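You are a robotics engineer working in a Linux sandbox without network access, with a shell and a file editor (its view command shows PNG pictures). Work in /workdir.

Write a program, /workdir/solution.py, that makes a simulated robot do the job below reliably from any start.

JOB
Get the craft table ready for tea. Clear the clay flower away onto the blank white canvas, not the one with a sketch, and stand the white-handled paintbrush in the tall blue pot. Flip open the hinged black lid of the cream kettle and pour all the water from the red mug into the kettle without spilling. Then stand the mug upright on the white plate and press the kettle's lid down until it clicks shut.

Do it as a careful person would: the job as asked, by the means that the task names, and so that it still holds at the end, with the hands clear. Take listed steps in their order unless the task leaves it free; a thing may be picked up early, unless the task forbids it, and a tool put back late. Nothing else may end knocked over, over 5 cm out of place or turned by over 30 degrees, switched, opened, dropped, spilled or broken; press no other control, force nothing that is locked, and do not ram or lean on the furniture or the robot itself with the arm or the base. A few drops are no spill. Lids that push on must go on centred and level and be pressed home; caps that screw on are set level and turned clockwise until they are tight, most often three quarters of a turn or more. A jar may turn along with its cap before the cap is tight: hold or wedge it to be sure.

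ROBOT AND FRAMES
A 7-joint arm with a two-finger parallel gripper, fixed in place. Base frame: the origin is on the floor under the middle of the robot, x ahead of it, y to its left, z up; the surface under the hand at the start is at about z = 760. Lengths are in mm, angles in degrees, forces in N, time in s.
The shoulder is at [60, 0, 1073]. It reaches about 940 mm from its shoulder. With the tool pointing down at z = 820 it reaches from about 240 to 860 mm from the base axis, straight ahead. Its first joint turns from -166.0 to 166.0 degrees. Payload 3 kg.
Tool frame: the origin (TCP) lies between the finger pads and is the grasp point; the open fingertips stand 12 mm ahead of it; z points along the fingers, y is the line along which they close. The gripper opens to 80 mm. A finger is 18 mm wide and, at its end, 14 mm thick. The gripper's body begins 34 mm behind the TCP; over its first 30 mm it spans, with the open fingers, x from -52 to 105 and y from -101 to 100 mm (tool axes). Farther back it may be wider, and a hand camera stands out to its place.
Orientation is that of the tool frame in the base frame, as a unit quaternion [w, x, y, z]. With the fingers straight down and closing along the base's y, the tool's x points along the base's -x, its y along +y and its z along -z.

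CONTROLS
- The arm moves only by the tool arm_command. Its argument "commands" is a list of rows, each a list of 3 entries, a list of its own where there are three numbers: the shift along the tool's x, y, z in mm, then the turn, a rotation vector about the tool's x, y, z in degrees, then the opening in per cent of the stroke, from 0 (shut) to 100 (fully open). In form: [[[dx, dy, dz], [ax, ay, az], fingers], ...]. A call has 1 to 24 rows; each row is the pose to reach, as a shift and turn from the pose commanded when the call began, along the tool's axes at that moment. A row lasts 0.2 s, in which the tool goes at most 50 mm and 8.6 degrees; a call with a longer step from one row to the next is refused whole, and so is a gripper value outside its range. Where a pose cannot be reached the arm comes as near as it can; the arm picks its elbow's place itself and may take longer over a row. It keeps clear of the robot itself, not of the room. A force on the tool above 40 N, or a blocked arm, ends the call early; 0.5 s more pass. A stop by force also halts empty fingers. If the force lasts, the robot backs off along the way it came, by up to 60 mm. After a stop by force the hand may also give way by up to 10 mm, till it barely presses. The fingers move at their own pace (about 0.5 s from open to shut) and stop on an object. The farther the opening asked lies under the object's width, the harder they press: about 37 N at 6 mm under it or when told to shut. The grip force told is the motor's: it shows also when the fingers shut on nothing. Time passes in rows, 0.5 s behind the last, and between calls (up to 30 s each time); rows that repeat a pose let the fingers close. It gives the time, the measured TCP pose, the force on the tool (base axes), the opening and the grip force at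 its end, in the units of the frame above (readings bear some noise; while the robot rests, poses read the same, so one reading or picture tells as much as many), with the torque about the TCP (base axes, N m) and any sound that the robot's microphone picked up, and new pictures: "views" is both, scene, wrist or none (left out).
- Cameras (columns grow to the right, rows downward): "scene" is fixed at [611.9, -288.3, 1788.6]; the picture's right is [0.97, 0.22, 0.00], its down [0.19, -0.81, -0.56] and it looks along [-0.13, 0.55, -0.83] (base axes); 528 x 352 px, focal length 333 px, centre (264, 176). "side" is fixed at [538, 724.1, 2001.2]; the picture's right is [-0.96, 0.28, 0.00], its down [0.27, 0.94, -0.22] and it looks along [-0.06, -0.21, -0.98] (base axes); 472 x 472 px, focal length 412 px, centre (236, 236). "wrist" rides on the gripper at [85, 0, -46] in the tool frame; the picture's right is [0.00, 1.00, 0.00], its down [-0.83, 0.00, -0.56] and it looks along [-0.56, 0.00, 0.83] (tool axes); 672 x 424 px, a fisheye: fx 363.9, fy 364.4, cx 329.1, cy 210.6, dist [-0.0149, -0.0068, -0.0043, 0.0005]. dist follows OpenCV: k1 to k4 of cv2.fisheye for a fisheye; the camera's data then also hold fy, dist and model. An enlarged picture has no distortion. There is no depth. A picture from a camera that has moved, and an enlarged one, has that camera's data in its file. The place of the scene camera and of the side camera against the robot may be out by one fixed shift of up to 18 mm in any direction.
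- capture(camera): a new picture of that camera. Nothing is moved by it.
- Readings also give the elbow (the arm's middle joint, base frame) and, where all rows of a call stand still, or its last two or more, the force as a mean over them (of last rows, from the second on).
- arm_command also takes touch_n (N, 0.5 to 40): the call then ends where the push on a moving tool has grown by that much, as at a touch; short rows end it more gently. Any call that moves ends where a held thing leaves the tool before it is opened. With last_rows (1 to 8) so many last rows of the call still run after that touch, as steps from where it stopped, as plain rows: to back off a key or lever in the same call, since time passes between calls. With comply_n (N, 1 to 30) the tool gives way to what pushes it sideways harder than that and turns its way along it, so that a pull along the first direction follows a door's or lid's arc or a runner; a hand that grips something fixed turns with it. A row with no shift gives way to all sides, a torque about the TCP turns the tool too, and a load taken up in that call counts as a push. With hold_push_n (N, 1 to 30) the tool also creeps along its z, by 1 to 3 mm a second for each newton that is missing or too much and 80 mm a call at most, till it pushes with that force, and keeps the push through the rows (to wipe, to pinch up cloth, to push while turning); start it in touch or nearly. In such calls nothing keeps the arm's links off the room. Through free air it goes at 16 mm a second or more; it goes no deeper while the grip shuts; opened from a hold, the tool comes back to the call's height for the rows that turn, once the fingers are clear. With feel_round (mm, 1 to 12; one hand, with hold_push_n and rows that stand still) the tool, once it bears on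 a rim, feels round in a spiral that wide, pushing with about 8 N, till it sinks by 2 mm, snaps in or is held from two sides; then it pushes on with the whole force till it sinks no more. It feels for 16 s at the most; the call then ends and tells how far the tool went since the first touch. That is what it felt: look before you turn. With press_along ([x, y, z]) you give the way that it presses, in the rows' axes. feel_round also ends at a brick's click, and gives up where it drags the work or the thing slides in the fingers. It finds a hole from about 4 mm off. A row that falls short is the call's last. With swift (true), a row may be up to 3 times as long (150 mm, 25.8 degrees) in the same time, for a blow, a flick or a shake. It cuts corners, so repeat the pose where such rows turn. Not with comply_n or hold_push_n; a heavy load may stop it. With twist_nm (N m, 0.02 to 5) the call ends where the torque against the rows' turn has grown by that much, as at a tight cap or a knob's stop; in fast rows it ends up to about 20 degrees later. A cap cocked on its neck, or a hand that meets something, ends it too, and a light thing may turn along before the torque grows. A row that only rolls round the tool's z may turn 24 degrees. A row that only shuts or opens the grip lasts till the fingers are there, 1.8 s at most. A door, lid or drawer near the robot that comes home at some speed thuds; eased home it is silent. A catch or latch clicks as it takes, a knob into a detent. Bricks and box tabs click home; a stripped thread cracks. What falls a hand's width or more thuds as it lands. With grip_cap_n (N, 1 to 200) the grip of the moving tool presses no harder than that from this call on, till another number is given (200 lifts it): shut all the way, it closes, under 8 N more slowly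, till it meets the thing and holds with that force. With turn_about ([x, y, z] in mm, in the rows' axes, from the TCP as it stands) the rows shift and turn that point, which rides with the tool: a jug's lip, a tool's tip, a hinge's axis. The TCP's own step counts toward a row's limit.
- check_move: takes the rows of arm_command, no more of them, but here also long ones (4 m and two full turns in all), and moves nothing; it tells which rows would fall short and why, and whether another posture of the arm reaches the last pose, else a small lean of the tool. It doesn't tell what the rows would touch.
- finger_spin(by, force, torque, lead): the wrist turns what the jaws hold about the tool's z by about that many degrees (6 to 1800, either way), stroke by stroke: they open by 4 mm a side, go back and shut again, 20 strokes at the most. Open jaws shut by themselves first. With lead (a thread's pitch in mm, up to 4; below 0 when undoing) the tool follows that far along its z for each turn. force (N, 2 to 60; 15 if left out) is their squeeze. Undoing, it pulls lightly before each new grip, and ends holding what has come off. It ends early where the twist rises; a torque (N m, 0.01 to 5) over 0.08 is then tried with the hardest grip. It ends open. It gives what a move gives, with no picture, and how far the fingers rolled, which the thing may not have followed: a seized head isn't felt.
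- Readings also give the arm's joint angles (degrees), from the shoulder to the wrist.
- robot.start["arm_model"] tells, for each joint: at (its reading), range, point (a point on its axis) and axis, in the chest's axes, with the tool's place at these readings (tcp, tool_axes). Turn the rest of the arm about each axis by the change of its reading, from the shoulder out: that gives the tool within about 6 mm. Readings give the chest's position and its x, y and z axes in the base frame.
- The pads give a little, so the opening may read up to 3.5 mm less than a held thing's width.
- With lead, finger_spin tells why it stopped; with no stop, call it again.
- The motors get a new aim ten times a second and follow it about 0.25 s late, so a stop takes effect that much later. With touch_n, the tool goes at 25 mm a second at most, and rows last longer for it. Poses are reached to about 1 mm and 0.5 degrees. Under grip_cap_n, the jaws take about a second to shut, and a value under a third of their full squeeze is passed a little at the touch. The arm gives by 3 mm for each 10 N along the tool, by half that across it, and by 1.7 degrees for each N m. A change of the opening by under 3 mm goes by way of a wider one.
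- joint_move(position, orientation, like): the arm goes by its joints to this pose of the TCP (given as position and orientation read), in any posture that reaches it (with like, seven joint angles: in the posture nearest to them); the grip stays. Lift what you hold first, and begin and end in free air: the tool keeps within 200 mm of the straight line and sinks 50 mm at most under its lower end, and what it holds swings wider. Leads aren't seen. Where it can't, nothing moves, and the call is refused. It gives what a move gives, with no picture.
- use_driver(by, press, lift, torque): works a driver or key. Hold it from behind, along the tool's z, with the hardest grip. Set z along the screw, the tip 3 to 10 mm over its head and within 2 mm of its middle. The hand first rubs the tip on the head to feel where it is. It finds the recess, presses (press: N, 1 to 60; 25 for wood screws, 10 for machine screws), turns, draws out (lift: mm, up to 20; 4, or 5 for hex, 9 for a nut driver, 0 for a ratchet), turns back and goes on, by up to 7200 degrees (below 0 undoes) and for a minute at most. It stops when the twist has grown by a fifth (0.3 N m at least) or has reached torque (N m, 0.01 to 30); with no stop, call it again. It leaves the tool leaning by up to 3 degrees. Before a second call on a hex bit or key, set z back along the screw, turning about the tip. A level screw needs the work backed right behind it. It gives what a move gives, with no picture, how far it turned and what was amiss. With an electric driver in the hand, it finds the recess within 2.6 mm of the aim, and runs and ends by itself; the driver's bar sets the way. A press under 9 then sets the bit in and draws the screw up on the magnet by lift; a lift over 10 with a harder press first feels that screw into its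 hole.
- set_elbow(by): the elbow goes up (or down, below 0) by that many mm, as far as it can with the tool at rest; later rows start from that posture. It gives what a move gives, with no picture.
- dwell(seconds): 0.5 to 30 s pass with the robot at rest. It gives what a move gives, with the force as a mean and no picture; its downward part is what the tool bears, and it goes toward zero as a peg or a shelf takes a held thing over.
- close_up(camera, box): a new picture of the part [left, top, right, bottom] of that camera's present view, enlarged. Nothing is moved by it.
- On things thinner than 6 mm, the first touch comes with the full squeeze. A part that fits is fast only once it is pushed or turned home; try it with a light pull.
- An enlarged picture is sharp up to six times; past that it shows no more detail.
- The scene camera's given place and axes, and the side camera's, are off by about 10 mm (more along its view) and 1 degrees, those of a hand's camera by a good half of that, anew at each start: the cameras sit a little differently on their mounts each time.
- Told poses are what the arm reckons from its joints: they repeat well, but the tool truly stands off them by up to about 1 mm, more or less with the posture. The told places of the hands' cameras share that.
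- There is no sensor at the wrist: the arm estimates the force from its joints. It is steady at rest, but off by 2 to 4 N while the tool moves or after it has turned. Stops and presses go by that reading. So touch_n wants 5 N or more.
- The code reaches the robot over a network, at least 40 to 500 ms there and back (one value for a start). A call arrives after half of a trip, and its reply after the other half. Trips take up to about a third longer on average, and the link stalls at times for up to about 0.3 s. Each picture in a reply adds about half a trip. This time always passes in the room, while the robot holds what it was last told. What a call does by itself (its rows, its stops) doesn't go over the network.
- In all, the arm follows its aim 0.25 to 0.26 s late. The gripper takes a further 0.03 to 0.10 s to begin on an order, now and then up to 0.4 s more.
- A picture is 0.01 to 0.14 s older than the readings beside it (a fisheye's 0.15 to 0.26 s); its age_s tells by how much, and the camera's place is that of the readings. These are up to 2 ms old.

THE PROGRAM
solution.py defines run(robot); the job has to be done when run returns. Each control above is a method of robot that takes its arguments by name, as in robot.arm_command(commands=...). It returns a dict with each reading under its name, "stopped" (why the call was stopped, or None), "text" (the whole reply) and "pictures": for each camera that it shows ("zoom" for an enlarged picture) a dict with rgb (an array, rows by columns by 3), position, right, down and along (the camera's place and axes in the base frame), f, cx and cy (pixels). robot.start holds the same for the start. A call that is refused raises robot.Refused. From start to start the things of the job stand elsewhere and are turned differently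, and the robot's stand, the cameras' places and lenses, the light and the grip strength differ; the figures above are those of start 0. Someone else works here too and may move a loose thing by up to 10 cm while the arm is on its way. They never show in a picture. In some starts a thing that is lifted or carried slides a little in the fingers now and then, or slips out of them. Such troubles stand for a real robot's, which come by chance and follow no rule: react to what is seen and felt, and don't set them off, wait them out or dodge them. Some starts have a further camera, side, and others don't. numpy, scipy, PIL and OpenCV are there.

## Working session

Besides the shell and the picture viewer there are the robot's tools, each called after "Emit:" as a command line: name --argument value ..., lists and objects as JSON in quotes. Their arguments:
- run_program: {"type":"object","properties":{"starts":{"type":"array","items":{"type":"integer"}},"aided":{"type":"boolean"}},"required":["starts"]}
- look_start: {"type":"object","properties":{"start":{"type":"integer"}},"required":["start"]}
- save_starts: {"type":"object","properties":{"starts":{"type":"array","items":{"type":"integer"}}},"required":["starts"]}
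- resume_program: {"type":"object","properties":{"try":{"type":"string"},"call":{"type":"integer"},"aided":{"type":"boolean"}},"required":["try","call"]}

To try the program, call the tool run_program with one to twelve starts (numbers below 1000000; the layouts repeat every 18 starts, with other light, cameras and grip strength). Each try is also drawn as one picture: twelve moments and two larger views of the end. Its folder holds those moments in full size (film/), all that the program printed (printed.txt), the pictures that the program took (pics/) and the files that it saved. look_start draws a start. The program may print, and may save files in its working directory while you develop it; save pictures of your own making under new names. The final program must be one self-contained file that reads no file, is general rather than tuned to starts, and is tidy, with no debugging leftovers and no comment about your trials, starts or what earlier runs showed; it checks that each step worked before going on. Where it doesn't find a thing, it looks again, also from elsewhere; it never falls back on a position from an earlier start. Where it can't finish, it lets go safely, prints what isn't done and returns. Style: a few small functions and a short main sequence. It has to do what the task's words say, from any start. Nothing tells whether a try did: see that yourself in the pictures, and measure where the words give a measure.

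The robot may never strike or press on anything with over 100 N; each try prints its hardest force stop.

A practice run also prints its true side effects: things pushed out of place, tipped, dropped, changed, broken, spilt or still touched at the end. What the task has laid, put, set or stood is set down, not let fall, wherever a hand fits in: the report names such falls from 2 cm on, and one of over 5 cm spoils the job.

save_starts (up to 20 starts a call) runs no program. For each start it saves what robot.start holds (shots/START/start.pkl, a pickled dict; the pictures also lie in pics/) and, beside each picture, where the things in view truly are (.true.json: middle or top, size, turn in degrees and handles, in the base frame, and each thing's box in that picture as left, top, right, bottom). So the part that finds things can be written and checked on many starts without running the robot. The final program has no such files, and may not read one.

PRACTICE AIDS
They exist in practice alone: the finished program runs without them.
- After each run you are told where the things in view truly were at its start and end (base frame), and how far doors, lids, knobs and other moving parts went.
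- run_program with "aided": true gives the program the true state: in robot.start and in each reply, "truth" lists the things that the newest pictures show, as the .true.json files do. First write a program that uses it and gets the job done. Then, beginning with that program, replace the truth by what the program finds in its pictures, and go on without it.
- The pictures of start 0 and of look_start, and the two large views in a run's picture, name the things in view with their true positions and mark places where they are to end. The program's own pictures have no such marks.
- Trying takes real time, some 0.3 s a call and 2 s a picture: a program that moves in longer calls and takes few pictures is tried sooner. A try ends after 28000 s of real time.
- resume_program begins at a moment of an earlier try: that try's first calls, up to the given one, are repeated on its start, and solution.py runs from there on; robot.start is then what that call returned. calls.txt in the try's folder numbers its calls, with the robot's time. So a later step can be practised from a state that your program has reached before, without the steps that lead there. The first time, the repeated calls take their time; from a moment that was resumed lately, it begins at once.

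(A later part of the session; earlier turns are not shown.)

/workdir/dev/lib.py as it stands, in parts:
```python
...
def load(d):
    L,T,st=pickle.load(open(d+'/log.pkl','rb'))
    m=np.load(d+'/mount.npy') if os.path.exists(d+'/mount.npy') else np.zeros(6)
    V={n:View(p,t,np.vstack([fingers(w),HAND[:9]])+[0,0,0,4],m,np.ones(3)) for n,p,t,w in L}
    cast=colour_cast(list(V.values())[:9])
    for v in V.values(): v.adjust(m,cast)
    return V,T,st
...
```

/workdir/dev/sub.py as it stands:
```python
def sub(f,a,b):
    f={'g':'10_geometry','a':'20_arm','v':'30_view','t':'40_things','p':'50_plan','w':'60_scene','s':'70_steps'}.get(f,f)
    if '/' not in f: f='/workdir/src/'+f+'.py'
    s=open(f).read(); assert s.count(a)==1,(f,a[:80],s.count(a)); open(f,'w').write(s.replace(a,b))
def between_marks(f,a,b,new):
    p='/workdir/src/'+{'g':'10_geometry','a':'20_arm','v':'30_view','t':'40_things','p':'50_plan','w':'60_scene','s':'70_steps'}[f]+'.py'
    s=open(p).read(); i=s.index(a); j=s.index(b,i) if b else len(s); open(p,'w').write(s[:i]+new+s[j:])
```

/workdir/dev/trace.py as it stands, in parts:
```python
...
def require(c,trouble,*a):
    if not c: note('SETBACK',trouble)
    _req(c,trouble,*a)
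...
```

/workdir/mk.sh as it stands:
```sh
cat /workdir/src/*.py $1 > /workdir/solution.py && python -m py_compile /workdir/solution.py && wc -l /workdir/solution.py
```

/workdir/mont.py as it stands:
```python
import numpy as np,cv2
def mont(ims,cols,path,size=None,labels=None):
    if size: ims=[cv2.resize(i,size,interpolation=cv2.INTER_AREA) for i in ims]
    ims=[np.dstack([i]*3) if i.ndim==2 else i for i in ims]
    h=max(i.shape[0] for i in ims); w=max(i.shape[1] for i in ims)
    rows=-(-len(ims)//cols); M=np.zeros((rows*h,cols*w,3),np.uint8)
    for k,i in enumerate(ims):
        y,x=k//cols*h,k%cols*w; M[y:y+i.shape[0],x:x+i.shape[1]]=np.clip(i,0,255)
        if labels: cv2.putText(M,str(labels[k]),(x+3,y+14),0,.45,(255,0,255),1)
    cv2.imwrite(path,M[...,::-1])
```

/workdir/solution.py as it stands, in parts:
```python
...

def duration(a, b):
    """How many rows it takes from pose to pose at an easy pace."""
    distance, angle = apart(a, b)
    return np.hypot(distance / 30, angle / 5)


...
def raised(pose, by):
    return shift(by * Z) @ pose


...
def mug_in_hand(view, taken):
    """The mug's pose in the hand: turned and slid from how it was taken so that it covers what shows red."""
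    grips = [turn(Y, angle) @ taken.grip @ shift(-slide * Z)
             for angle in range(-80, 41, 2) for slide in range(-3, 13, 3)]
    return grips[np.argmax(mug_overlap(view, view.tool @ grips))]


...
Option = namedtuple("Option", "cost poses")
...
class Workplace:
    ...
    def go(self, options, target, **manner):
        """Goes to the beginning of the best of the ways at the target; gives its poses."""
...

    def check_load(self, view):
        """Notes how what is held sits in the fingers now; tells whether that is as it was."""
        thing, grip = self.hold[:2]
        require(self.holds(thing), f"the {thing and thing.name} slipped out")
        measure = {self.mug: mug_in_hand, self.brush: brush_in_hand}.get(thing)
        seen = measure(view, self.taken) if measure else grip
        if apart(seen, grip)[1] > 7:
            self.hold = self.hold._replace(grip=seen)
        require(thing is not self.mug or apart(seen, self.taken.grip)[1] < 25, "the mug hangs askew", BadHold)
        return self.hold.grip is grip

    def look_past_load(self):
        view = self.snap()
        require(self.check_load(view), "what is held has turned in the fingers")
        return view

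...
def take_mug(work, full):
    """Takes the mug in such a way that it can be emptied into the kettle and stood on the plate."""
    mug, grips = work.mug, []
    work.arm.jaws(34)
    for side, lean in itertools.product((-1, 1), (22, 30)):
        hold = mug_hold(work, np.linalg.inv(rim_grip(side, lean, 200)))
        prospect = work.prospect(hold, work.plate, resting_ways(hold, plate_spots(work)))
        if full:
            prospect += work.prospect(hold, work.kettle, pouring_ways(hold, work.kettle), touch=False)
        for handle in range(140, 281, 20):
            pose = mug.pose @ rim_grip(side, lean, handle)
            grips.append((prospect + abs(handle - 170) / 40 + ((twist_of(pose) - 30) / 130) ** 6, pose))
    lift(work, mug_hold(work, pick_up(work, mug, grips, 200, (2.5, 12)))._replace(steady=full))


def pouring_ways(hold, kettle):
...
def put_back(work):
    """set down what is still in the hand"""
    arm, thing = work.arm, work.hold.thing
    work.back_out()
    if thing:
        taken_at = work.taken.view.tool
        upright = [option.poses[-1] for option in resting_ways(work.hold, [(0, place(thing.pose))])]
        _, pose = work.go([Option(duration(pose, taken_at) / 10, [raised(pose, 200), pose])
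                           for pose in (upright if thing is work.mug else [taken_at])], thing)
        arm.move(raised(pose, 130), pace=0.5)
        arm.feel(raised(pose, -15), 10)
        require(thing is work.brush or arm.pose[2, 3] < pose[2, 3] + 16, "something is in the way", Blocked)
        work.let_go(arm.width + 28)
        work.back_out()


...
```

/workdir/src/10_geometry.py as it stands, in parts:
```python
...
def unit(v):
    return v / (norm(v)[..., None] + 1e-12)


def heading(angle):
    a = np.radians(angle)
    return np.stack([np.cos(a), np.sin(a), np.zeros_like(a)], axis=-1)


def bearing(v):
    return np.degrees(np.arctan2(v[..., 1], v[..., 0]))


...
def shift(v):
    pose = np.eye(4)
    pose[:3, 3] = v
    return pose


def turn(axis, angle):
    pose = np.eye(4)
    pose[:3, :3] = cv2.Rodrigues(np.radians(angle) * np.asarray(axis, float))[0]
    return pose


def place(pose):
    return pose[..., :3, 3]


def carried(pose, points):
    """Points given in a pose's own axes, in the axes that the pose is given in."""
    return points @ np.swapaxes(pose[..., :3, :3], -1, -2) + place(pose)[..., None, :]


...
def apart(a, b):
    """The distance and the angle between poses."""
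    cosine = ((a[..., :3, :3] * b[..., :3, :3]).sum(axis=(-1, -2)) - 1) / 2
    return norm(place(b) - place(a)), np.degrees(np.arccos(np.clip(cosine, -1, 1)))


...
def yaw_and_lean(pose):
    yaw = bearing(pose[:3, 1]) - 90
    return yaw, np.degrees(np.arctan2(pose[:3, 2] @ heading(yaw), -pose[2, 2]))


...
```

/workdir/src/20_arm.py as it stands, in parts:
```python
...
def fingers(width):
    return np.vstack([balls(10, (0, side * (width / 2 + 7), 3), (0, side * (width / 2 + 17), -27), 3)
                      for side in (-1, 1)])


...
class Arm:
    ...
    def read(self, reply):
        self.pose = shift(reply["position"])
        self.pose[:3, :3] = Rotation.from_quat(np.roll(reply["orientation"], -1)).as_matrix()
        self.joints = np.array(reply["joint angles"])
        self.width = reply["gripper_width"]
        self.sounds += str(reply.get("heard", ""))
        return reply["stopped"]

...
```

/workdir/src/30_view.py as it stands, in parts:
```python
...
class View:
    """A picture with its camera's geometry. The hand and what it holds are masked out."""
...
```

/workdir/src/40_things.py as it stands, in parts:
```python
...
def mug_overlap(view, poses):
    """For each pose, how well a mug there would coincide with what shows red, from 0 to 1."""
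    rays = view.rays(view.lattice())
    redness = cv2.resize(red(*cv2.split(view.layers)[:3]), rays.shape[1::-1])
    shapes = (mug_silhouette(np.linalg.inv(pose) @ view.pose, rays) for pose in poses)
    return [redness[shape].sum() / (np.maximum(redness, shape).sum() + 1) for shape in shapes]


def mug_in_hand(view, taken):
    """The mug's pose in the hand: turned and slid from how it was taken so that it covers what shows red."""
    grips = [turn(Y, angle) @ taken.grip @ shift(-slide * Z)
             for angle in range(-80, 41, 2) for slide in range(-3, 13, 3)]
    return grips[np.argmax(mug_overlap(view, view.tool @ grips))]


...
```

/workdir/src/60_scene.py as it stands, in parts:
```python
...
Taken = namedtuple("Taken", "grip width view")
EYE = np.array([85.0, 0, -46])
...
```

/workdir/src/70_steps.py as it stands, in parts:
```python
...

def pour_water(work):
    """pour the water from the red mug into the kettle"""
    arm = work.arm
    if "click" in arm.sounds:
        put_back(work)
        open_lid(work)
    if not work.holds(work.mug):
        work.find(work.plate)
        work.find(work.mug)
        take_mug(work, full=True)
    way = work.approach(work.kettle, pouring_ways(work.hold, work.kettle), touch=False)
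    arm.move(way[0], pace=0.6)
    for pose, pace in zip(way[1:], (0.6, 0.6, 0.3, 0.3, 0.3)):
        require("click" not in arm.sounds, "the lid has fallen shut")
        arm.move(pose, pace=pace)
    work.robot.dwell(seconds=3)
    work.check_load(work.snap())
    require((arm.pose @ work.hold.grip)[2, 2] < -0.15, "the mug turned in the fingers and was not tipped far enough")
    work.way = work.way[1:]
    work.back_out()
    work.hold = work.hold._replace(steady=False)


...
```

View /workdir/v/a.png

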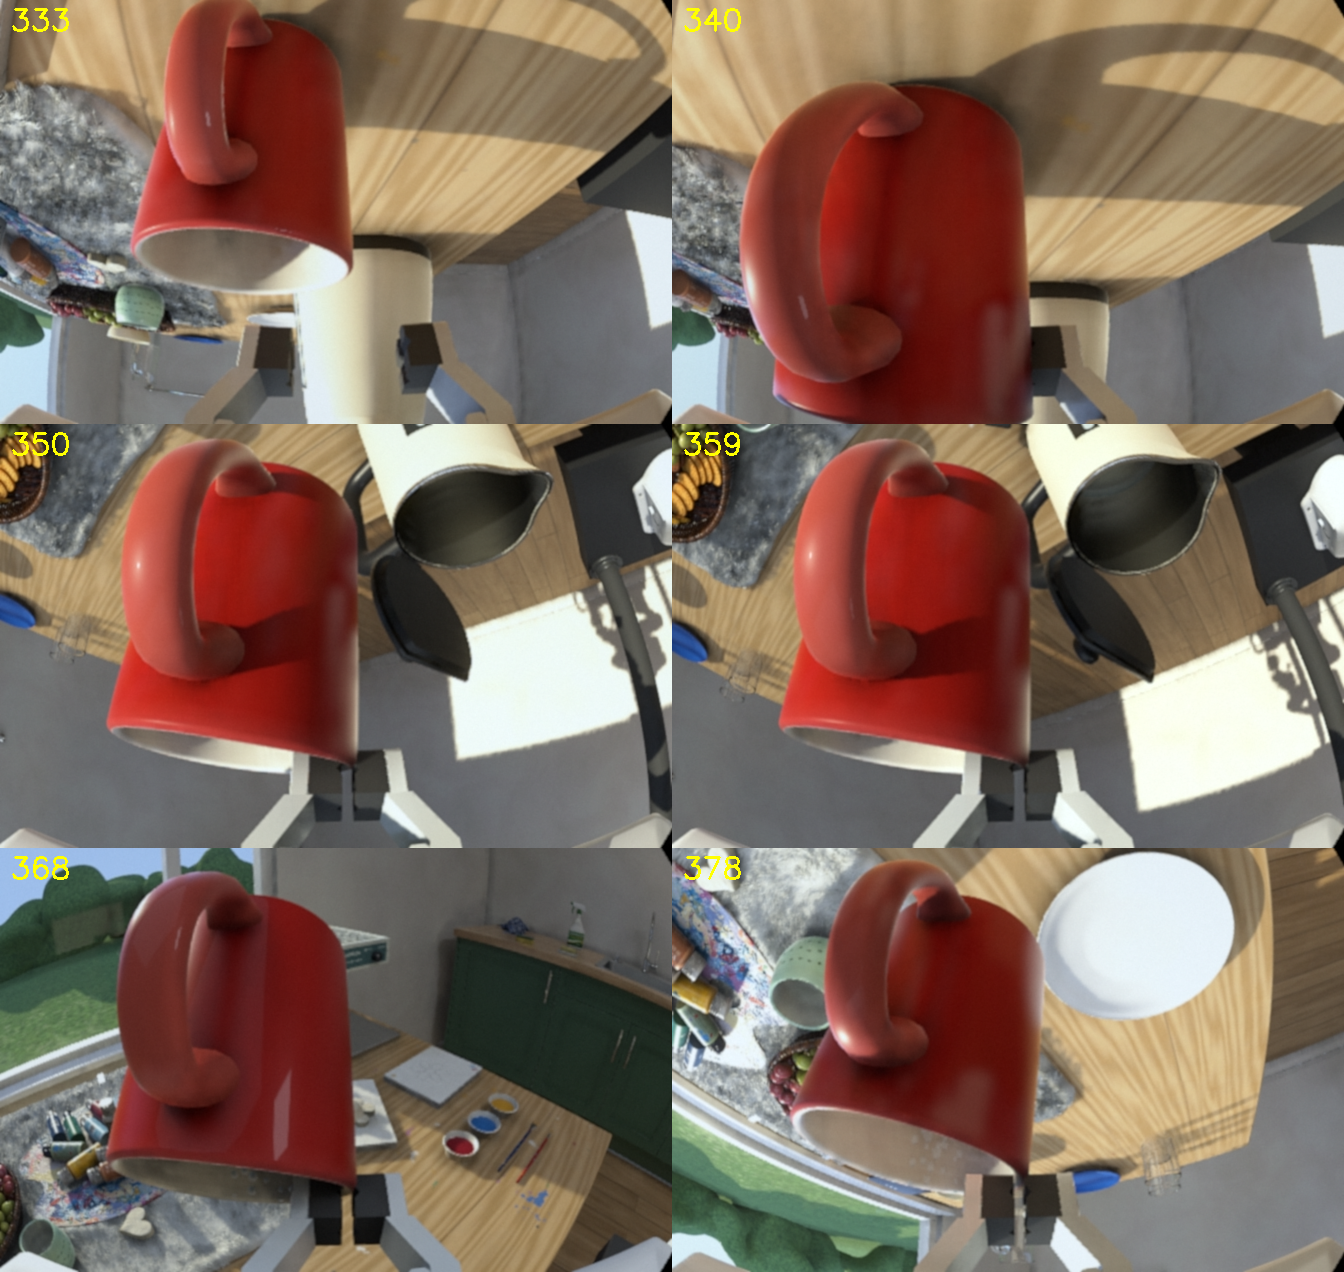

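```bash
cd /workdir && ls dev; cat runs/035_start135/pics/340_wrist.json; echo; cat dev/trace.py; cat dev/inject.py; cat dev/show.py
```

```text
base0.py
cache.py
collect.py
e1.py
e2.py
e3.py
e4.py
exp1.py
fuzz.py
inject.py
j.py
lib.py
lib2.py
lift_test.py
mock.py
show.py
slides.py
sub.py
sum.py
t1.py
t10.py
t11.py
t12.py
t13.py
t14.py
t15.py
t16.py
t17.py
t18.py
t19.py
t2.py
t20.py
t21.py
t22.py
t23.py
t24.py
t25.py
t26.py
t27.py
t28.py
t29.py
t3.py
t30.py
t31.py
t32.py
t33.py
t34.py
t35.py
t36.py
t37.py
t38.py
t39.py
t4.py
t40.py
t41.py
t42.py
t43.py
t44.py
t45.py
t46.py
t47.py
t48.py
t5.py
t50.py
t51.py
t52.py
t53.py
t54.py
t6.py
t7.py
t8.py
t9.py
trace.py
trace2.py
{"position": [483.2, 13.9, 836.8], "right": [-0.9785, -0.2065, -0.0074], "down": [-0.0961, 0.4231, 0.901], "along": [-0.1829, 0.8823, -0.4338], "f": 363.9, "cx": 329.1, "cy": 210.6, "fy": 364.4, "dist": [-0.0149, -0.0068, -0.0043, 0.0005], "model": "fisheye", "age_s": 0.19}

# ---- dev tracing
import pickle as _pk, time as _tm, sys as _sys
np.set_printoptions(precision=1,suppress=True,linewidth=200)
_J=[]; _R=[0]; _T={}; _LOG=[]; _N=[0,0.0]
def note(*a): print('[%d %.0fs]'%tuple(_N),*a,file=open('notes.txt','a'))
_NM={'flower':'clay flower','canvas':'blank canvas','brush':'flat paintbrush','pot':'brush pot','plate':'side plate','mug':'mug','kettle':'kettle'}
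def _true(name):
    t=_T.get(_NM.get(name))
    if not t: return None
    c=np.array(t.get('centre',t.get('top')),float); y=t['yaw']; c[2]=t.get('foot_top_z',[760])[0]
    if name=='flower': y+=180
    if name=='brush': c+=86*heading(y)
    if name=='mug': c-=17.8*heading(y)
    if name=='kettle': y+=180; c+=31.4*heading(y)
    return shift(c)@turn(Z,y)
def _err(p,th):
    q=_true(th.name)
    if q is None: return 'at(%.0f,%.0f,%.0f|%.0f)'%(*place(p),bearing(p[:3,0]))
    sym=th.symmetry; dy=wrapped(bearing(p[:3,0])-bearing(q[:3,0])); dy=0 if not sym else wrapped(dy*360/sym)*sym/360
    return 'err(%.1f,%.1f,%.0f|%.1f)'%(*(place(p)-place(q)),dy)
class _Spy:
    def __init__(s,r):
        s.r=r; s.start=r.start; s.Refused=r.Refused; s.see(r.start)
    def see(s,o):
        for t in o.get('truth') or []:
            if 'centre' not in t or t['name'] in('paint cap','tea biscuit','grape'): continue
            old=_T.get(t['name']); _T[t['name']]=t
            h=_W and _W[0].hold.thing
            if h and _NM[h.name]==t['name']:
                if 'position' in o:
                    rel=Rotation.from_quat(np.roll(o['orientation'],-1)).inv().apply(np.subtract(t['centre'],o['position']))
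                    if norm(rel-_R[0])>2.5: note('   INHAND',h.name,rel,'tilt',t['tilt'],'z',t['centre'][2],'w',o['gripper_width']); _R[0]=rel
            elif old and norm(np.subtract(t['centre'],old['centre']))>4: note('   TRUTH',t['name'],old['centre'],old.get('yaw'),'->',t['centre'],t.get('yaw'),'tilt',t.get('tilt'),t.get('now',''))
    def __getattr__(s,n):
        def f(**k):
            _N[0]+=1
            try: o=getattr(s.r,n)(**k)
            except s.Refused as e: note('REFUSED',n,e); raise
            _N[1]=o.get('time',_N[1]); s.see(o)
            if 'joint angles' in o: _J.append((_N[0],n,k,{a:o[a] for a in ('position','orientation','joint angles','elbow','contact_force','gripper_width','time')},bool(_W) and _W[0].hold.thing and (_W[0].hold.thing.name,_W[0].hold.grip,_T.get(_NM[_W[0].hold.thing.name]))))
            if o.get('stopped') or o.get('heard') or ('grip_cap_n' in k and k['commands'][0][2]==0):
                note('  ',n[:3],{a:b for a,b in k.items() if a.endswith('_n')},'z',o.get('position',[0]*3)[2],'w',o.get('gripper_width'),'F',o.get('contact_force'),str(o.get('stopped') or '').replace('the force on the tool changed by as much as was asked','touch').split(';')[0][:70],o.get('heard',''))
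            return o
        return f
def _wrap(name,after,owner=None):
    g=globals(); f=getattr(owner,name) if owner else g[name]
    def w(*a,**k):
        t=_tm.process_time(); r=f(*a,**k); after(r,_tm.process_time()-t,*a,**k); return r
    w.__doc__=f.__doc__
    if owner: setattr(owner,name,w)
    else: g[name]=w
_wrap('fine_match',lambda r,t,v,th,*a,**k: note('match',th.name,len(v),'%.3f'%r[0],_err(r[1],th)))
_wrap('__init__',lambda r,t,v,p,*a: setattr(v,'picture',p),View)
_wrap('pencil_marks',lambda r,t,*a: note('pencil %.4f'%r))
_wrap('brush_in_pot',lambda r,t,*a: note('potted',r))
_wrap('mug_in_hand',lambda r,t,v,g: note('mug in hand turned %.0f; tilt est %.0f true'%(apart(r,g.grip)[1],np.degrees(np.arccos((v.tool@r)[2,2]))),_T.get('mug',{}).get('tilt')))
_wrap('lift',lambda r,t,w,h: h.thing is w.mug and note('mug grip',_err(w.arm.pose@h.grip,w.mug)))
_wrap('calibrate',lambda r,t,*a: note('mount',r.round(2).tolist()))
def _reh(r,t,chain,q,ways,*a):
    f=_sys._getframe(2); L=f.f_locals; c=L['costs']; b=np.argmin(c+r); p=ways[b,-1]; y,l=yaw_and_lean(p)
    while f.f_code.co_name in('plan','go','approach','prospect'): f=f.f_back
    note('plan',L['target'].name,f.f_code.co_name,'n',len(q),'%.1fs pref %.1f effort %.1f'%(t,c[b],r[b]),'twist %.0f lean %.0f'%(twist_of(p),l),'sw',L['swings'][b] if 'swings' in L else '-',place(p).round())
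_wrap('brush_in_hand',lambda r,t,v,g: note('brush in hand turned %.0f; tilt est %.0f true'%(apart(r,g.grip)[1],np.degrees(np.arccos((v.tool@r)[2,2]))),_T.get('flat paintbrush',{}).get('tilt')))
_wrap('rehearse',_reh)
_wrap('close_in',lambda r,t,w,th: r or note('NOTTHERE',th.name),Workplace)
_wrap('mug_overlap',lambda r,t,*a: len(r)>1 or note('overlap %.2f'%r[0]))
_wrap('speck_agreement',lambda r,t,*a: note('specks',len(r),'%.2f'%max(r)))
_wrap('snap',lambda v,t,w: _LOG.append((_N[0],_sys._getframe(2).f_code.co_name,getattr(_sys._getframe(2).f_locals.get('thing'),'name',''),v.picture,v.tool,v.riding,dict(_T))),Workplace)
_wrap('take_stock',lambda r,t,w: note('stock %.0fs'%t,*[th.name+' '+_err(th.pose,th) for th in w.things]) or _W.append(w),Workplace)
_wrap('attempt',lambda r,t,step,w: note('=====',step.__name__,r))
_W=[]; _run=run; _req=require
def require(c,trouble,*a):
    if not c: note('SETBACK',trouble)
    _req(c,trouble,*a)
def run(robot):
    try:
        _run(_Spy(robot)); w=_W[0]; p=w.mug.top(); note('END')
        w.go([Option(abs(l+20)/10,[shift((0,0,0))@(lambda o:shift(p+250*Z-carried(o,EYE[None])[0])@o)(pointing(p,bearing(p)+t,l))]) for t in(-90,90,150) for l in(-30,-20,-10)],w.mug); v=w.snap()
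        u,q=(int(a) for a in v.pixels(*p)); cv2.imwrite('mug_end.png',v.rgb[max(0,q-80):q+80,max(0,u-80):u+80,::-1])
    except Exception:
        import traceback; note('CRASH',traceback.format_exc()[-900:]); print('CRASH')
    finally:
        w=_W[0]; _pk.dump((_LOG,w.mount,w.cast,{k:v for k,v in robot.start.items() if k!='pictures'},{t.name:t.clutter for t in w.things}),open('log.pkl','wb')); _pk.dump(_J,open('joints.pkl','wb'))

# ---- dev fault injection (in the program's own beliefs only)
_rng=np.random.default_rng(1); _K=[0]; _done=set()
def _once(*key):
    if key in _done: return False
    _done.add(key); note('INJECT',*key); return True
def _before(name,fn,owner=None):
    g=globals(); f=getattr(owner,name) if owner else g[name]
    def w(*a,**k):
        fn(*a,**k); return f(*a,**k)
    w.__doc__=f.__doc__
    if owner: setattr(owner,name,w)
    else: g[name]=w
def _mislay(where,*names):
    def fn(w,*a,**k):
        for n in names:
            if _K[0]==0 and _once('mislay',where,n):
                t=getattr(w,n); d=_rng.uniform(20,100)*heading(_rng.uniform(0,360))
                if n=='pot' and d@place(t.pose)>0: d=-d
                t.pose=shift(d)@t.pose@turn(Z,_rng.uniform(-10,10)); note('   by',d)
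    _before(where,fn)
_mislay('take_flower','flower','canvas'); _mislay('take_brush','brush','pot'); _mislay('take_knob','kettle'); _mislay('take_mug','mug','plate')
_ci=Workplace.close_in
def _close(w,th):
    r=_ci(w,th)
    if r and _K[0]==0 and _once('notthere',th.name): w.back_out(); return False
    return r
Workplace.close_in=_close
def _bad(w):
    h=w.hold
    if _K[0]==1 and h.thing and _once('badhold',h.thing.name,h.steady): raise BadHold('injected')
_before('look_past_load',_bad,Workplace)
_pl=Workplace.plan
def plan(w,hold,options,target,by_joints,**k):
    r=_pl(w,hold,options,target,by_joints,**k)
    if not by_joints and hold.steady and hold.thing is w.mug and target is w.kettle and _once('joints'): return (60,*r[1:])
    return r
Workplace.plan=plan
_run2=run
def run(robot):
    global _rng
    h=int(robot.start['pictures']['wrist']['rgb'].sum()); _K[0]=h%2; _rng=np.random.default_rng(h); print('kind',_K[0]); _run2(robot)
# usage: show.py run:call run:call ...   (picture taken at or just before that call)
exec(open('/workdir/dev/lib2.py').read())
ims=[];C={}
for a in sys.argv[1:]:
    r,n=a.split(':'); d=glob.glob('/workdir/runs/'+r.replace('s','_start'))[0]
    if d not in C: C={d:pickle.load(open(d+'/log.pkl','rb'))}
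    ims.append([l for l in C[d][0] if l[0]<=int(n)][-1][3]['rgb'])
mont(ims,3 if len(ims)!=4 else 2,'/workdir/v/a.png',(480,303),sys.argv[1:])
```

```bash
cd /workdir && cat dev/slides.py; cat dev/lib2.py; export OMP_NUM_THREADS=1 OPENBLAS_NUM_THREADS=1; python dev/slides.py 2>&1 | head -90; ls runs/*/log.pkl | wc -l; nproc
```

```text
import pickle,sys,numpy as np
from scipy.spatial.transform import Rotation
np.set_printoptions(precision=0,suppress=True)
n=0
for d in sys.argv[1:]:
    try: J=pickle.load(open(d+'/joints.pkl','rb'))
    except Exception: continue
    n+=1; last=None; out=[]
    for j in J:
        if len(j)<5 or not j[4] or not j[4][2]: last=None; continue
        o=j[3]; R=Rotation.from_quat(np.roll(o['orientation'],-1)); rel=R.inv().apply(np.subtract(j[4][2]['centre'],o['position']))
        if last is not None and 3.5<np.linalg.norm(rel-last)<30 and j[4][2]['centre']!=lc: out.append(f"{j[0]}:{j[4][0][0]}{(rel-last).round().astype(int).tolist()}t{j[4][2]['tilt']}".replace(' ',''))
        last=rel; lc=j[4][2]['centre']
    if out: print(d[5:].replace('_start','s'),*out)
print(n)
exec(open('/workdir/dev/lib.py').read())
def load2(d):
    L,m,c,st,cl=pickle.load(open(d+'/log.pkl','rb'))
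    return [(n,f,name,View(p,t,r,m,c),T) for n,f,name,p,t,r,T in L],st,cl
def draw(v,pts,im,c):
    u,w=v.pixels(*pts.T)
    for a,b in zip(u,w): cv2.circle(im,(int(round(a)),int(round(b))),1,c,-1)
def groups(L):
    G=[]; i=0
    while i<len(L):
        k=4 if L[i][1]=='look_round' else 1
        if L[i][1]!='survey' and i+k<=len(L): G.append((L[i+k-1][0],L[i][2],[l[3] for l in L[i:i+k]],L[i+k-1][4]))
        i+=k
    return G
def cached(name,pat='*'):
    for f in sorted(glob.glob(f'/workdir/cache/{name}/{pat}.pkl')):
        g,m,c,T=pickle.load(open(f,'rb')); yield f.split('/')[-1][:-4],[View(*x,m,c) for x in g],T
def cue_values(vs,th,pose,step=.8):
    out=[]; yaw=bearing(pose[:3,0]); cells=int(th.size/step)+4
    for cue in th.cues:
        v,sh=evidence(vs,cue.test,place(pose)+cue.points[0,2]*Z,cells,step); o=np.rint(carried(turn(Z,yaw),cue.points)[:,:2]/step).astype(int); i=(o+cells)@(1,2*cells+1)
        out.append((v[i]@np.exp(-1j*cue.order*np.radians(cue.normals+yaw))).real/max(sh[i].sum(),.3*len(i)))
    return np.array(out)
def crop(v,p,r,size=200):
    u,w=(float(a) for a in v.pixels(*p)); k=r*v.focal[0]/norm(p-place(v.pose))
    return cv2.warpAffine(v.rgb,np.array([[2*k/size,0,u-k],[0,2*k/size,w-k]]),(size,size),flags=cv2.WARP_INVERSE_MAP|cv2.INTER_LINEAR)
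def aimed(v,p):
    u,w=v.pixels(*p); return 30<u<640 and 20<w<330 and norm(p-place(v.pose))<520
0
91
1
```

```bash
cd /workdir && export OMP_NUM_THREADS=1 OPENBLAS_NUM_THREADS=1; python dev/slides.py runs/0* 2>&1 | cut -c1-250 | head -70; cat dev/lib.py | head -40
```

```text
013s47 111:f[5,-1,1]t1
015s37 277:m[2,9,17]t0
015s39 285:m[0,-1,4]t4
015s53 143:b[-2,-1,7]t10
018s56 283:m[8,-7,3]t0
018s64 318:m[1,0,5]t4 327:m[0,0,3]t2
018s66 295:m[-9,0,5]t56
018s68 309:m[-1,1,4]t8
018s69 407:m[-2,0,3]t8
018s71 290:m[1,0,4]t2
020s64 199:b[-3,1,-11]t21 273:b[2,-1,-3]t52 281:b[0,-1,5]t3
024s92 623:m[-4,-1,3]t87 634:m[-3,0,4]t12 638:m[-4,0,6]t19
024s96 472:m[-3,1,3]t8 621:m[4,0,13]t5
033s110 307:m[-3,1,5]t48 308:m[-24,-1,12]t32 310:m[-6,-1,0]t64 324:m[-9,-1,-4]t39 326:m[-13,0,-7]t60
033s121 308:m[-4,0,3]t64
034s92 583:m[-1,0,6]t8
034s95 577:m[-2,1,3]t14
66
import glob,pickle,sys,time,os
sys.path.insert(0,'/workdir')
from mont import mont
for f in sorted(glob.glob('/workdir/src/*.py')): exec(compile(open(f).read(),f,'exec'))
np.set_printoptions(precision=2,suppress=True,linewidth=200)
def load(d):
    L,T,st=pickle.load(open(d+'/log.pkl','rb'))
    m=np.load(d+'/mount.npy') if os.path.exists(d+'/mount.npy') else np.zeros(6)
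    V={n:View(p,t,np.vstack([fingers(w),HAND[:9]])+[0,0,0,4],m,np.ones(3)) for n,p,t,w in L}
    cast=colour_cast(list(V.values())[:9])
    for v in V.values(): v.adjust(m,cast)
    return V,T,st
def u8(c): return np.ascontiguousarray(np.uint8(np.clip(c*240,0,255)))
def true_pose(T,name):
    n={'flower':'clay flower','canvas':'blank canvas','brush':'flat paintbrush','pot':'brush pot','plate':'side plate'}.get(name,name); t=T[n]
    c=np.array(t.get('centre',t.get('top')),float); y=t['yaw']; c[2]=t.get('foot_top_z',[760])[0]
    if name=='flower': y+=180
    if name=='brush': c+=86*heading(y)
    if name=='mug': c-=17.8*heading(y)
    if name=='kettle': y+=180; c+=31.4*heading(y)
    return shift(c)@turn(Z,y)
def err(p,q,sym=360):
    dy=wrapped(bearing(p[:3,0])-bearing(q[:3,0])); dy=0 if not sym else wrapped(dy*360/sym)*sym/360
    return '(%.1f,%.1f,%.0f|%.1f)'%(*(place(p)-place(q)),dy)
```

```bash
cd /workdir && export OMP_NUM_THREADS=1 OPENBLAS_NUM_THREADS=1; cat > dev/t55.py <<'E'
exec(open('/workdir/dev/lib2.py').read())
import json
from scipy.optimize import minimize
def nominal(f):
    p=json.load(open(f+'.json')); p['rgb']=cv2.imread(f+'.png')[...,::-1]; p['dist']=np.array(p['dist'])
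    cam=shift(p['position']); cam[:3,:3]=np.transpose([p[a] for a in('right','down','along')])
    rel=shift(EYE); rel[:3,:3]=np.transpose([[0,1,0],unit(np.array([-.83,0,-.56])),unit(np.array([-.56,0,.83]))])
    return View(p,cam@np.linalg.inv(rel),fingers(5),np.zeros(6),np.ones(3))
d='runs/035_start135/pics/'
v0=nominal(d+'340_wrist'); y=-79; mug=shift(np.array([504,95,760.])-17.8*heading(y))@turn(Z,y)
g0=np.linalg.inv(v0.tool)@mug; print('lean',yaw_and_lean(v0.tool),place(np.linalg.inv(g0)))
for n in (340,350,359,368,378):
    v=nominal(d+'%d_wrist'%n)
    G=lambda x: turn(Y,x[0])@g0@shift(-x[1]*Z)@turn(Z,x[2])
    f=lambda x: -mug_overlap(v,[v.tool@G(x)])[0]
    x0=min(([a,s,0] for a in range(-40,41,5) for s in range(0,31,5)),key=f)
    r=minimize(f,x0,method='Nelder-Mead',options=dict(initial_simplex=np.array(x0)+4*np.r_[np.zeros((1,3)),np.eye(3)]))
    old=mug_in_hand(v,Taken(g0,5,v0))
    print(n,r.x,'%.3f'%-r.fun,'tcp in mug',place(np.linalg.inv(G(r.x))),'tilt',np.degrees(np.arccos((v.tool@G(r.x))[2,2])).round(),'| old',np.array(apart(old,g0)),place(np.linalg.inv(old)),mug_overlap(v,[v.tool@old]))
E
python dev/t55.py
```

```text
lean (np.float64(-258.08331003752176), np.float64(30.28476350429107)) [ -3.15 -37.46  79.94]
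340 [-12.1    0.14 -22.52] 0.799 tcp in mug [ 11.44 -35.81  80.08] tilt 12.0 | old [22.35 16.03] [ -3.15 -37.46  79.94] [np.float32(0.69664884)]
350 [ -8.84  21.83 -11.39] 0.784 tcp in mug [  4.31 -37.34 101.77] tilt 8.0 | old [41.03 26.02] [ -3.15 -37.46  91.94] [np.float32(0.67597836)]
359 [ -9.8   21.17 -10.81] 0.778 tcp in mug [  3.93 -37.39 101.11] tilt 0.0 | old [41.03 26.02] [ -3.15 -37.46  91.94] [np.float32(0.6711548)]
368 [ -8.03  21.8  -18.77] 0.766 tcp in mug [  9.07 -36.48 101.74] tilt 116.0 | old [41.03 26.02] [ -3.15 -37.46  91.94] [np.float32(0.66616195)]
378 [-12.59  27.77 -13.76] 0.715 tcp in mug [  5.85 -37.13 107.71] tilt 2.0 | old [55.02 36.01] [ -3.15 -37.46  91.94] [np.float32(0.5442955)]
```

```bash
cd /workdir && export OMP_NUM_THREADS=1 OPENBLAS_NUM_THREADS=1; cat > dev/t56.py <<'E'
exec(open('/workdir/dev/lib2.py').read())
out=[]
for d in sorted(glob.glob('runs/0*')):
    try: L,m,c,st,cl=pickle.load(open(d+'/log.pkl','rb')); J=pickle.load(open(d+'/joints.pkl','rb'))
    except Exception: continue
    if d[5:8]=='033' or not J or len(J[0])<5: continue
    held={j[0]:j[4] for j in J if j[4] and j[4][0]=='mug'}
    tk=None
    for n,f,name,p,t,r,T in L:
        if n-1 in held and 'mug' in T:
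            if f=='lift': tk=(held[n-1][1],(p,t,r),T['mug'])
            elif tk and f in('look_past_load','pour_water'): out.append((d[5:].replace('_start','s'),n,f,m,c,tk,(p,t,r),T['mug']))
    if L:
        p,t=L[0][3:5]; print(d,carried(np.linalg.inv(t),np.array([p['position']]))[0],np.array(p['along'])@t[:3,:3]) if len(out)<12 else 0
pickle.dump(out,open('cache/mughand.pkl','wb')); print(len(out))
E
python dev/t56.py
```

```text
runs/012_start38 [ 86.42  -1.25 -47.46] [-0.56  0.    0.83]
runs/012_start39 [ 85.57  -0.35 -47.69] [-0.56 -0.    0.83]
runs/012_start40 [ 85.64   0.7  -47.76] [-0.56  0.    0.83]
runs/012_start42 [ 85.44  -0.58 -47.84] [-0.56  0.    0.83]
runs/012_start43 [ 86.03  -0.32 -47.46] [-0.56  0.    0.83]
runs/012_start44 [ 85.38   1.41 -47.67] [-0.56 -0.    0.83]
runs/012_start46 [ 85.05  -0.79 -47.6 ] [-0.56  0.    0.83]
runs/012_start47 [ 85.16  -0.4  -47.49] [-0.56 -0.    0.83]
runs/012_start48 [ 86.48  -1.06 -47.58] [-0.56  0.    0.83]
runs/012_start49 [ 85.79   0.46 -47.59] [-0.56  0.    0.83]
runs/012_start51 [ 85.54  -0.12 -47.39] [-0.56 -0.    0.83]
runs/012_start53 [ 86.02   0.12 -47.46] [-0.56  0.    0.83]
runs/013_start46 [ 85.05  -0.79 -47.6 ] [-0.56  0.    0.83]
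runs/013_start47 [ 84.94  -0.07 -47.81] [-0.56 -0.    0.83]
runs/014_start38 [ 85.81  -0.14 -47.32] [-0.56  0.    0.83]
runs/014_start46 [ 85.39  -0.1  -47.62] [-0.56 -0.    0.83]
runs/015_start37 [ 85.03   0.   -47.52] [-0.56 -0.    0.83]
runs/015_start39 [ 86.32  -0.3  -47.66] [-0.56 -0.    0.83]
runs/015_start40 [ 85.42  -0.14 -47.62] [-0.56  0.    0.83]
runs/015_start41 [ 85.52  -0.01 -47.92] [-0.56 -0.    0.83]
runs/015_start42 [ 85.96  -1.09 -48.  ] [-0.56  0.    0.83]
runs/015_start43 [ 85.74  -0.69 -47.83] [-0.56  0.    0.83]
runs/015_start44 [ 86.49  -0.22 -47.4 ] [-0.57 -0.    0.82]
runs/015_start48 [ 86.43  -0.65 -47.67] [-0.56  0.    0.83]
runs/015_start49 [ 85.94   0.63 -47.15] [-0.56  0.    0.83]
runs/015_start51 [ 85.95  -0.27 -47.5 ] [-0.56 -0.    0.83]
runs/015_start52 [ 85.74  -0.4  -47.52] [-0.56  0.    0.83]
runs/015_start53 [ 86.05   0.53 -47.87] [-0.56  0.    0.83]
runs/017_start54 [ 85.67   0.39 -47.65] [-0.56 -0.    0.83]
runs/017_start63 [ 85.21  -0.77 -46.77] [-0.56 -0.    0.83]
runs/018_start55 [ 84.87  -0.37 -47.61] [-0.56 -0.    0.83]
runs/018_start56 [ 85.78  -0.24 -47.72] [-0.56 -0.    0.83]
runs/018_start58 [ 85.57  -0.15 -47.58] [-0.56 -0.    0.83]
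runs/018_start59 [ 86.11  -0.03 -47.54] [-0.56  0.    0.83]
runs/018_start61 [ 85.95  -0.87 -47.42] [-0.56  0.    0.83]
runs/018_start64 [ 85.43   0.09 -47.72] [-0.56 -0.    0.83]
runs/018_start65 [ 86.18   0.14 -47.38] [-0.56 -0.    0.83]
runs/018_start66 [ 85.11  -0.38 -47.71] [-0.56 -0.    0.83]
runs/018_start67 [ 85.36   0.17 -48.02] [-0.56 -0.    0.83]
runs/018_start68 [ 85.45  -1.21 -47.7 ] [-0.56 -0.    0.83]
runs/018_start69 [ 85.12  -0.39 -47.85] [-0.56  0.    0.83]
runs/018_start71 [ 85.26  -0.68 -47.26] [-0.56 -0.    0.83]
runs/020_start55 [ 84.87  -0.37 -47.61] [-0.56 -0.    0.83]
runs/020_start64 [ 85.34  -0.11 -47.63] [-0.56 -0.    0.83]
runs/020_start75 [ 86.24  -0.7  -47.74] [-0.56  0.    0.83]
runs/020_start78 [ 85.6   -0.04 -48.03] [-0.56 -0.    0.83]
runs/020_start80 [ 86.27  -0.34 -47.7 ] [-0.56  0.    0.83]
runs/020_start88 [ 86.35   0.36 -47.47] [-0.56  0.    0.83]
runs/022_start64 [ 85.52  -0.1  -47.59] [-0.56 -0.    0.83]
runs/022_start78 [ 85.6   -0.04 -48.03] [-0.56 -0.    0.83]
runs/023_start100 [ 86.56   0.57 -47.69] [-0.56 -0.    0.83]
runs/023_start93 [ 85.98   0.21 -47.57] [-0.56  0.    0.83]
runs/024_start101 [ 85.72  -0.59 -47.62] [-0.56 -0.    0.83]
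runs/024_start103 [ 85.16  -1.16 -47.51] [-0.56  0.    0.83]
runs/024_start91 [ 86.4   -0.61 -47.36] [-0.56 -0.    0.83]
runs/024_start92 [ 84.94  -0.03 -47.71] [-0.56  0.    0.83]
runs/024_start95 [ 85.91  -0.97 -47.92] [-0.56  0.    0.83]
runs/024_start96 [ 85.05  -0.32 -47.75] [-0.56  0.    0.83]
runs/034_start110 [ 86.12  -0.32 -47.44] [-0.56  0.    0.83]
runs/034_start91 [ 86.23   0.08 -46.93] [-0.56  0.    0.83]
runs/034_start92 [ 84.94  -0.03 -47.71] [-0.56  0.    0.83]
runs/034_start95 [ 85.91  -0.97 -47.92] [-0.56  0.    0.83]
0
```

```bash
cd /workdir && export OMP_NUM_THREADS=1 OPENBLAS_NUM_THREADS=1; sed -i "s/if n-1 in held and 'mug' in T/if n+1 in held and 'mug' in T/; s/held\[n-1\]/held[n+1]/; /if L:/,+1d" dev/t56.py; python dev/t56.py; cat > dev/t57.py <<'E'
exec(open('/workdir/dev/lib2.py').read())
D=pickle.load(open('cache/mughand.pkl','rb'))
def fit(v,g):
    A=[(a,s) for a in range(-80,41,2) for s in range(-6,31,3)]
    o=mug_overlap(v,v.tool@[turn(Y,a)@g@shift(-s*Z) for a,s in A]); k=np.argmax(o); return A[k],o[k]
seen={}
for r,n,f,m,c,tk,x,T in D:
    if r[:3]<'018': continue
    v0=View(*tk[1],m,c); v=View(*x,m,c); key=(r,tuple(place(v0.tool)))
    t=time.time()
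    if key not in seen: seen[key]=fit(v0,tk[0]); print('\n',r,'h%.0f'%bearing((np.linalg.inv(tk[0]))[:3,0]),'taken',seen[key][0],'%.2f'%seen[key][1],end=' ')
    d=carried(np.linalg.inv(v.tool),np.array([T['centre']]))[0]-carried(np.linalg.inv(v0.tool),np.array([tk[2]['centre']]))[0]
    a,o=fit(v,tk[0]); print('|',a,'%.2f'%o,'T',d.round().astype(int)[::2],end=' ')
print(time.time()-t)
E
python dev/t57.py | tr -d ','
```

```text
98

 018s55 h40 taken (0 -3) 0.93 | (0 -3) 0.91 T [0 0] | (-2 -3) 0.91 T [0 0] | (0 -3) 0.88 T [0 0] 
 018s56 h20 taken (-4 -3) 0.94 | (-4 0) 0.91 T [1 1] | (-6 0) 0.91 T [0 1] | (-4 -3) 0.90 T [0 1] 
 018s58 h100 taken (-4 -3) 0.93 | (-2 0) 0.94 T [1 1] | (-4 0) 0.94 T [0 0] | (-4 0) 0.95 T [2 0] 
 018s59 h100 taken (-4 0) 0.95 | (-4 0) 0.96 T [0 1] | (-4 0) 0.94 T [0 1] | (-4 0) 0.95 T [1 1] 
 018s61 h99 taken (-6 0) 0.96 | (-4 0) 0.96 T [1 1] | (-4 0) 0.94 T [1 1] | (-6 0) 0.94 T [1 1] 
 018s64 h-40 taken (0 -3) 0.94 | (-6 0) 0.88 T [0 5] | (-14 3) 0.82 T [-1 12] | (-14 6) 0.82 T [-4 15] | (-16 6) 0.80 T [-5 18] | (-18 6) 0.82 T [-4 17] 
 018s65 h40 taken (0 -3) 0.92 | (-4 0) 0.93 T [1 1] | (-2 0) 0.95 T [1 1] | (-4 0) 0.93 T [1 1] 
 018s66 h-20 taken (-2 -3) 0.95 | (-4 -3) 0.91 T [1 2] | (-22 -6) 0.87 T [-10   6] | (-20 -3) 0.89 T [-7  7] | (-24 -6) 0.89 T [-9  7] | (-24 -6) 0.89 T [-8  7] 
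 018s67 h-100 taken (-2 -3) 0.97 | (-4 0) 0.96 T [1 1] | (-4 0) 0.95 T [0 2] | (-4 0) 0.95 T [0 1] 
 018s68 h0 taken (-4 -3) 0.91 | (-2 0) 0.91 T [2 2] | (-4 0) 0.89 T [0 2] | (-10 0) 0.89 T [0 7] | (-8 3) 0.89 T [0 7] 
 018s69 h-20 taken (-2 -3) 0.95 | (-4 0) 0.96 T [-1  2] | (-4 0) 0.95 T [-1  3] | (-12 -3) 0.90 T [-3  5] | (-12 -3) 0.90 T [-4  6] 
 018s71 h20 taken (-2 -3) 0.94 | (-2 0) 0.91 T [1 1] | (-4 0) 0.93 T [2 4] | (-10 3) 0.93 T [-1  9] | (-10 3) 0.93 T [-1  9] 
 020s55 h40 taken (-2 -3) 0.96 | (0 -3) 0.94 T [0 0] | (-2 -3) 0.93 T [1 1] | (-2 -3) 0.90 T [0 0] 
 020s75 h80 taken (-4 0) 0.95 | (-6 0) 0.96 T [0 2] | (-6 0) 0.92 T [0 2] | (-6 0) 0.95 T [0 2] 
 020s80 h40 taken (-2 -3) 0.97 | (-2 -3) 0.96 T [1 1] | (-4 -3) 0.94 T [-1  1] | (-2 -3) 0.94 T [1 1] 
 020s88 h80 taken (-4 -3) 0.95 | (-6 0) 0.95 T [1 2] | (-6 0) 0.94 T [0 1] | (-6 0) 0.95 T [2 1] 
 022s64 h-40 taken (-2 -3) 0.95 | (-6 -6) 0.92 T [ 0 -1] | (-2 -3) 0.91 T [-1 -1] | (-4 -3) 0.92 T [0 0] 
 022s78 h-60 taken (-4 -3) 0.92 | (-4 0) 0.92 T [0 0] | (-4 0) 0.93 T [1 1] | (-4 0) 0.93 T [1 1] 
 023s100 h-40 taken (-2 0) 0.93 | (-2 0) 0.92 T [-2  1] | (-2 0) 0.91 T [-1  1] | (-2 0) 0.92 T [-2  0] 
 023s93 h60 taken (-2 -3) 0.93 | (-2 0) 0.94 T [1 1] | (-4 -3) 0.90 T [-1  2] | (-6 0) 0.90 T [0 5] 
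 024s101 h38 taken (-2 -3) 0.92 | (-2 0) 0.92 T [1 1] | (0 0) 0.93 T [2 1] | (-2 0) 0.92 T [1 1] 
 024s103 h-98 taken (-2 0) 0.98 | (-4 3) 0.94 T [1 1] | (-6 3) 0.95 T [-1  1] | (-6 0) 0.94 T [-1  2] 
 024s92 h-20 taken (-2 -3) 0.93 | (-2 0) 0.93 T [0 0] | (-10 -3) 0.91 T [-4  4] 
 024s92 h-59 taken (-4 0) 0.95 | (-4 0) 0.93 T [0 1] 
 024s96 h60 taken (-4 -3) 0.93 | (-4 0) 0.94 T [1 3] | (-4 0) 0.92 T [1 3] 
 024s96 h20 taken (-2 -3) 0.90 | (-6 9) 0.88 T [ 5 13] 
 034s110 h0 taken (-4 -3) 0.93 | (-6 -3) 0.90 T [1 3] | (-6 -3) 0.88 T [0 2] 
 034s110 h-0 taken (-2 -3) 0.93 | (-2 0) 0.91 T [1 2] 
 034s91 h0 taken (-4 -3) 0.94 | (-2 0) 0.92 T [1 1] | (-4 0) 0.92 T [1 2] | (-4 0) 0.92 T [0 2] 
 034s92 h-1 taken (0 -3) 0.94 | (-8 3) 0.95 T [-1  8] | (-8 3) 0.95 T [0 8] | (-8 3) 0.92 T [-1  8] | (-8 3) 0.93 T [0 8] 
 034s95 h80 taken (-4 -3) 0.92 | (-4 0) 0.91 T [2 4] | (-6 0) 0.92 T [-1  4] 
 034s95 h80 taken (-4 -3) 0.93 | (-6 0) 0.93 T [0 3] 2.2832767963409424
```

```bash
cd /workdir && cp solution.py dev/solution_035.py && export OMP_NUM_THREADS=1 OPENBLAS_NUM_THREADS=1; python - <<'E'
exec(open('dev/sub.py').read())
sub('g','''def duration(a, b):''','''def slippage(a, b):
    """How far a thing has slid and turned in the fingers, given two of its poses in the hand."""
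    return apart(np.linalg.inv(a), np.linalg.inv(b))


def duration(a, b):''')
sub('t','for slide in range(-3, 13, 3)]','for slide in range(-3, 28, 3)]')
sub('w','''    def check_load(self, view):
        """Notes how what is held sits in the fingers now; tells whether that is as it was."""''','''    def check_load(self, view, longest_slide=np.inf):
        """Notes how what is held sits in the fingers now; tells whether that is as it was."""''')
sub('w','''        if apart(seen, grip)[1] > 7:
            self.hold = self.hold._replace(grip=seen)
        require(thing is not self.mug or apart(seen, self.taken.grip)[1] < 25, "the mug hangs askew", BadHold)
''','''        if max(slippage(seen, grip)) > 7:
            self.hold = self.hold._replace(grip=seen)
        slid, turned = slippage(seen, self.taken.grip)
        require(slid < longest_slide, f"the {thing.name} has slid towards the fingertips", BadHold)
        require(thing is not self.mug or turned < 25, "the mug hangs askew", BadHold)
''')
sub('w','''        require(self.check_load(view), "what is held has turned in the fingers")''','''        require(self.check_load(view, 8 if self.hold.steady else np.inf), "what is held has shifted in the fingers")''')
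sub('s','''._replace(steady=full))
''','''._replace(steady=full))
    work.look_past_load()
''')
sub('s','''        _, pose = work.go([Option(duration(pose, taken_at) / 10, [raised(pose, 200), pose])
                           for pose in (upright if thing is work.mug else [taken_at])], thing)
''','''        options = [Option(duration(pose, taken_at) / 10, [raised(pose, 200), pose])
                   for pose in (upright if thing is work.mug else [taken_at])]
        _, pose = work.go(options, thing, low=apart(arm.pose, taken_at)[0] < 220)
''')
E
awk 'length>120' src/*.py; sh mk.sh dev/trace.py
```

```text
1472 /workdir/solution.py
```

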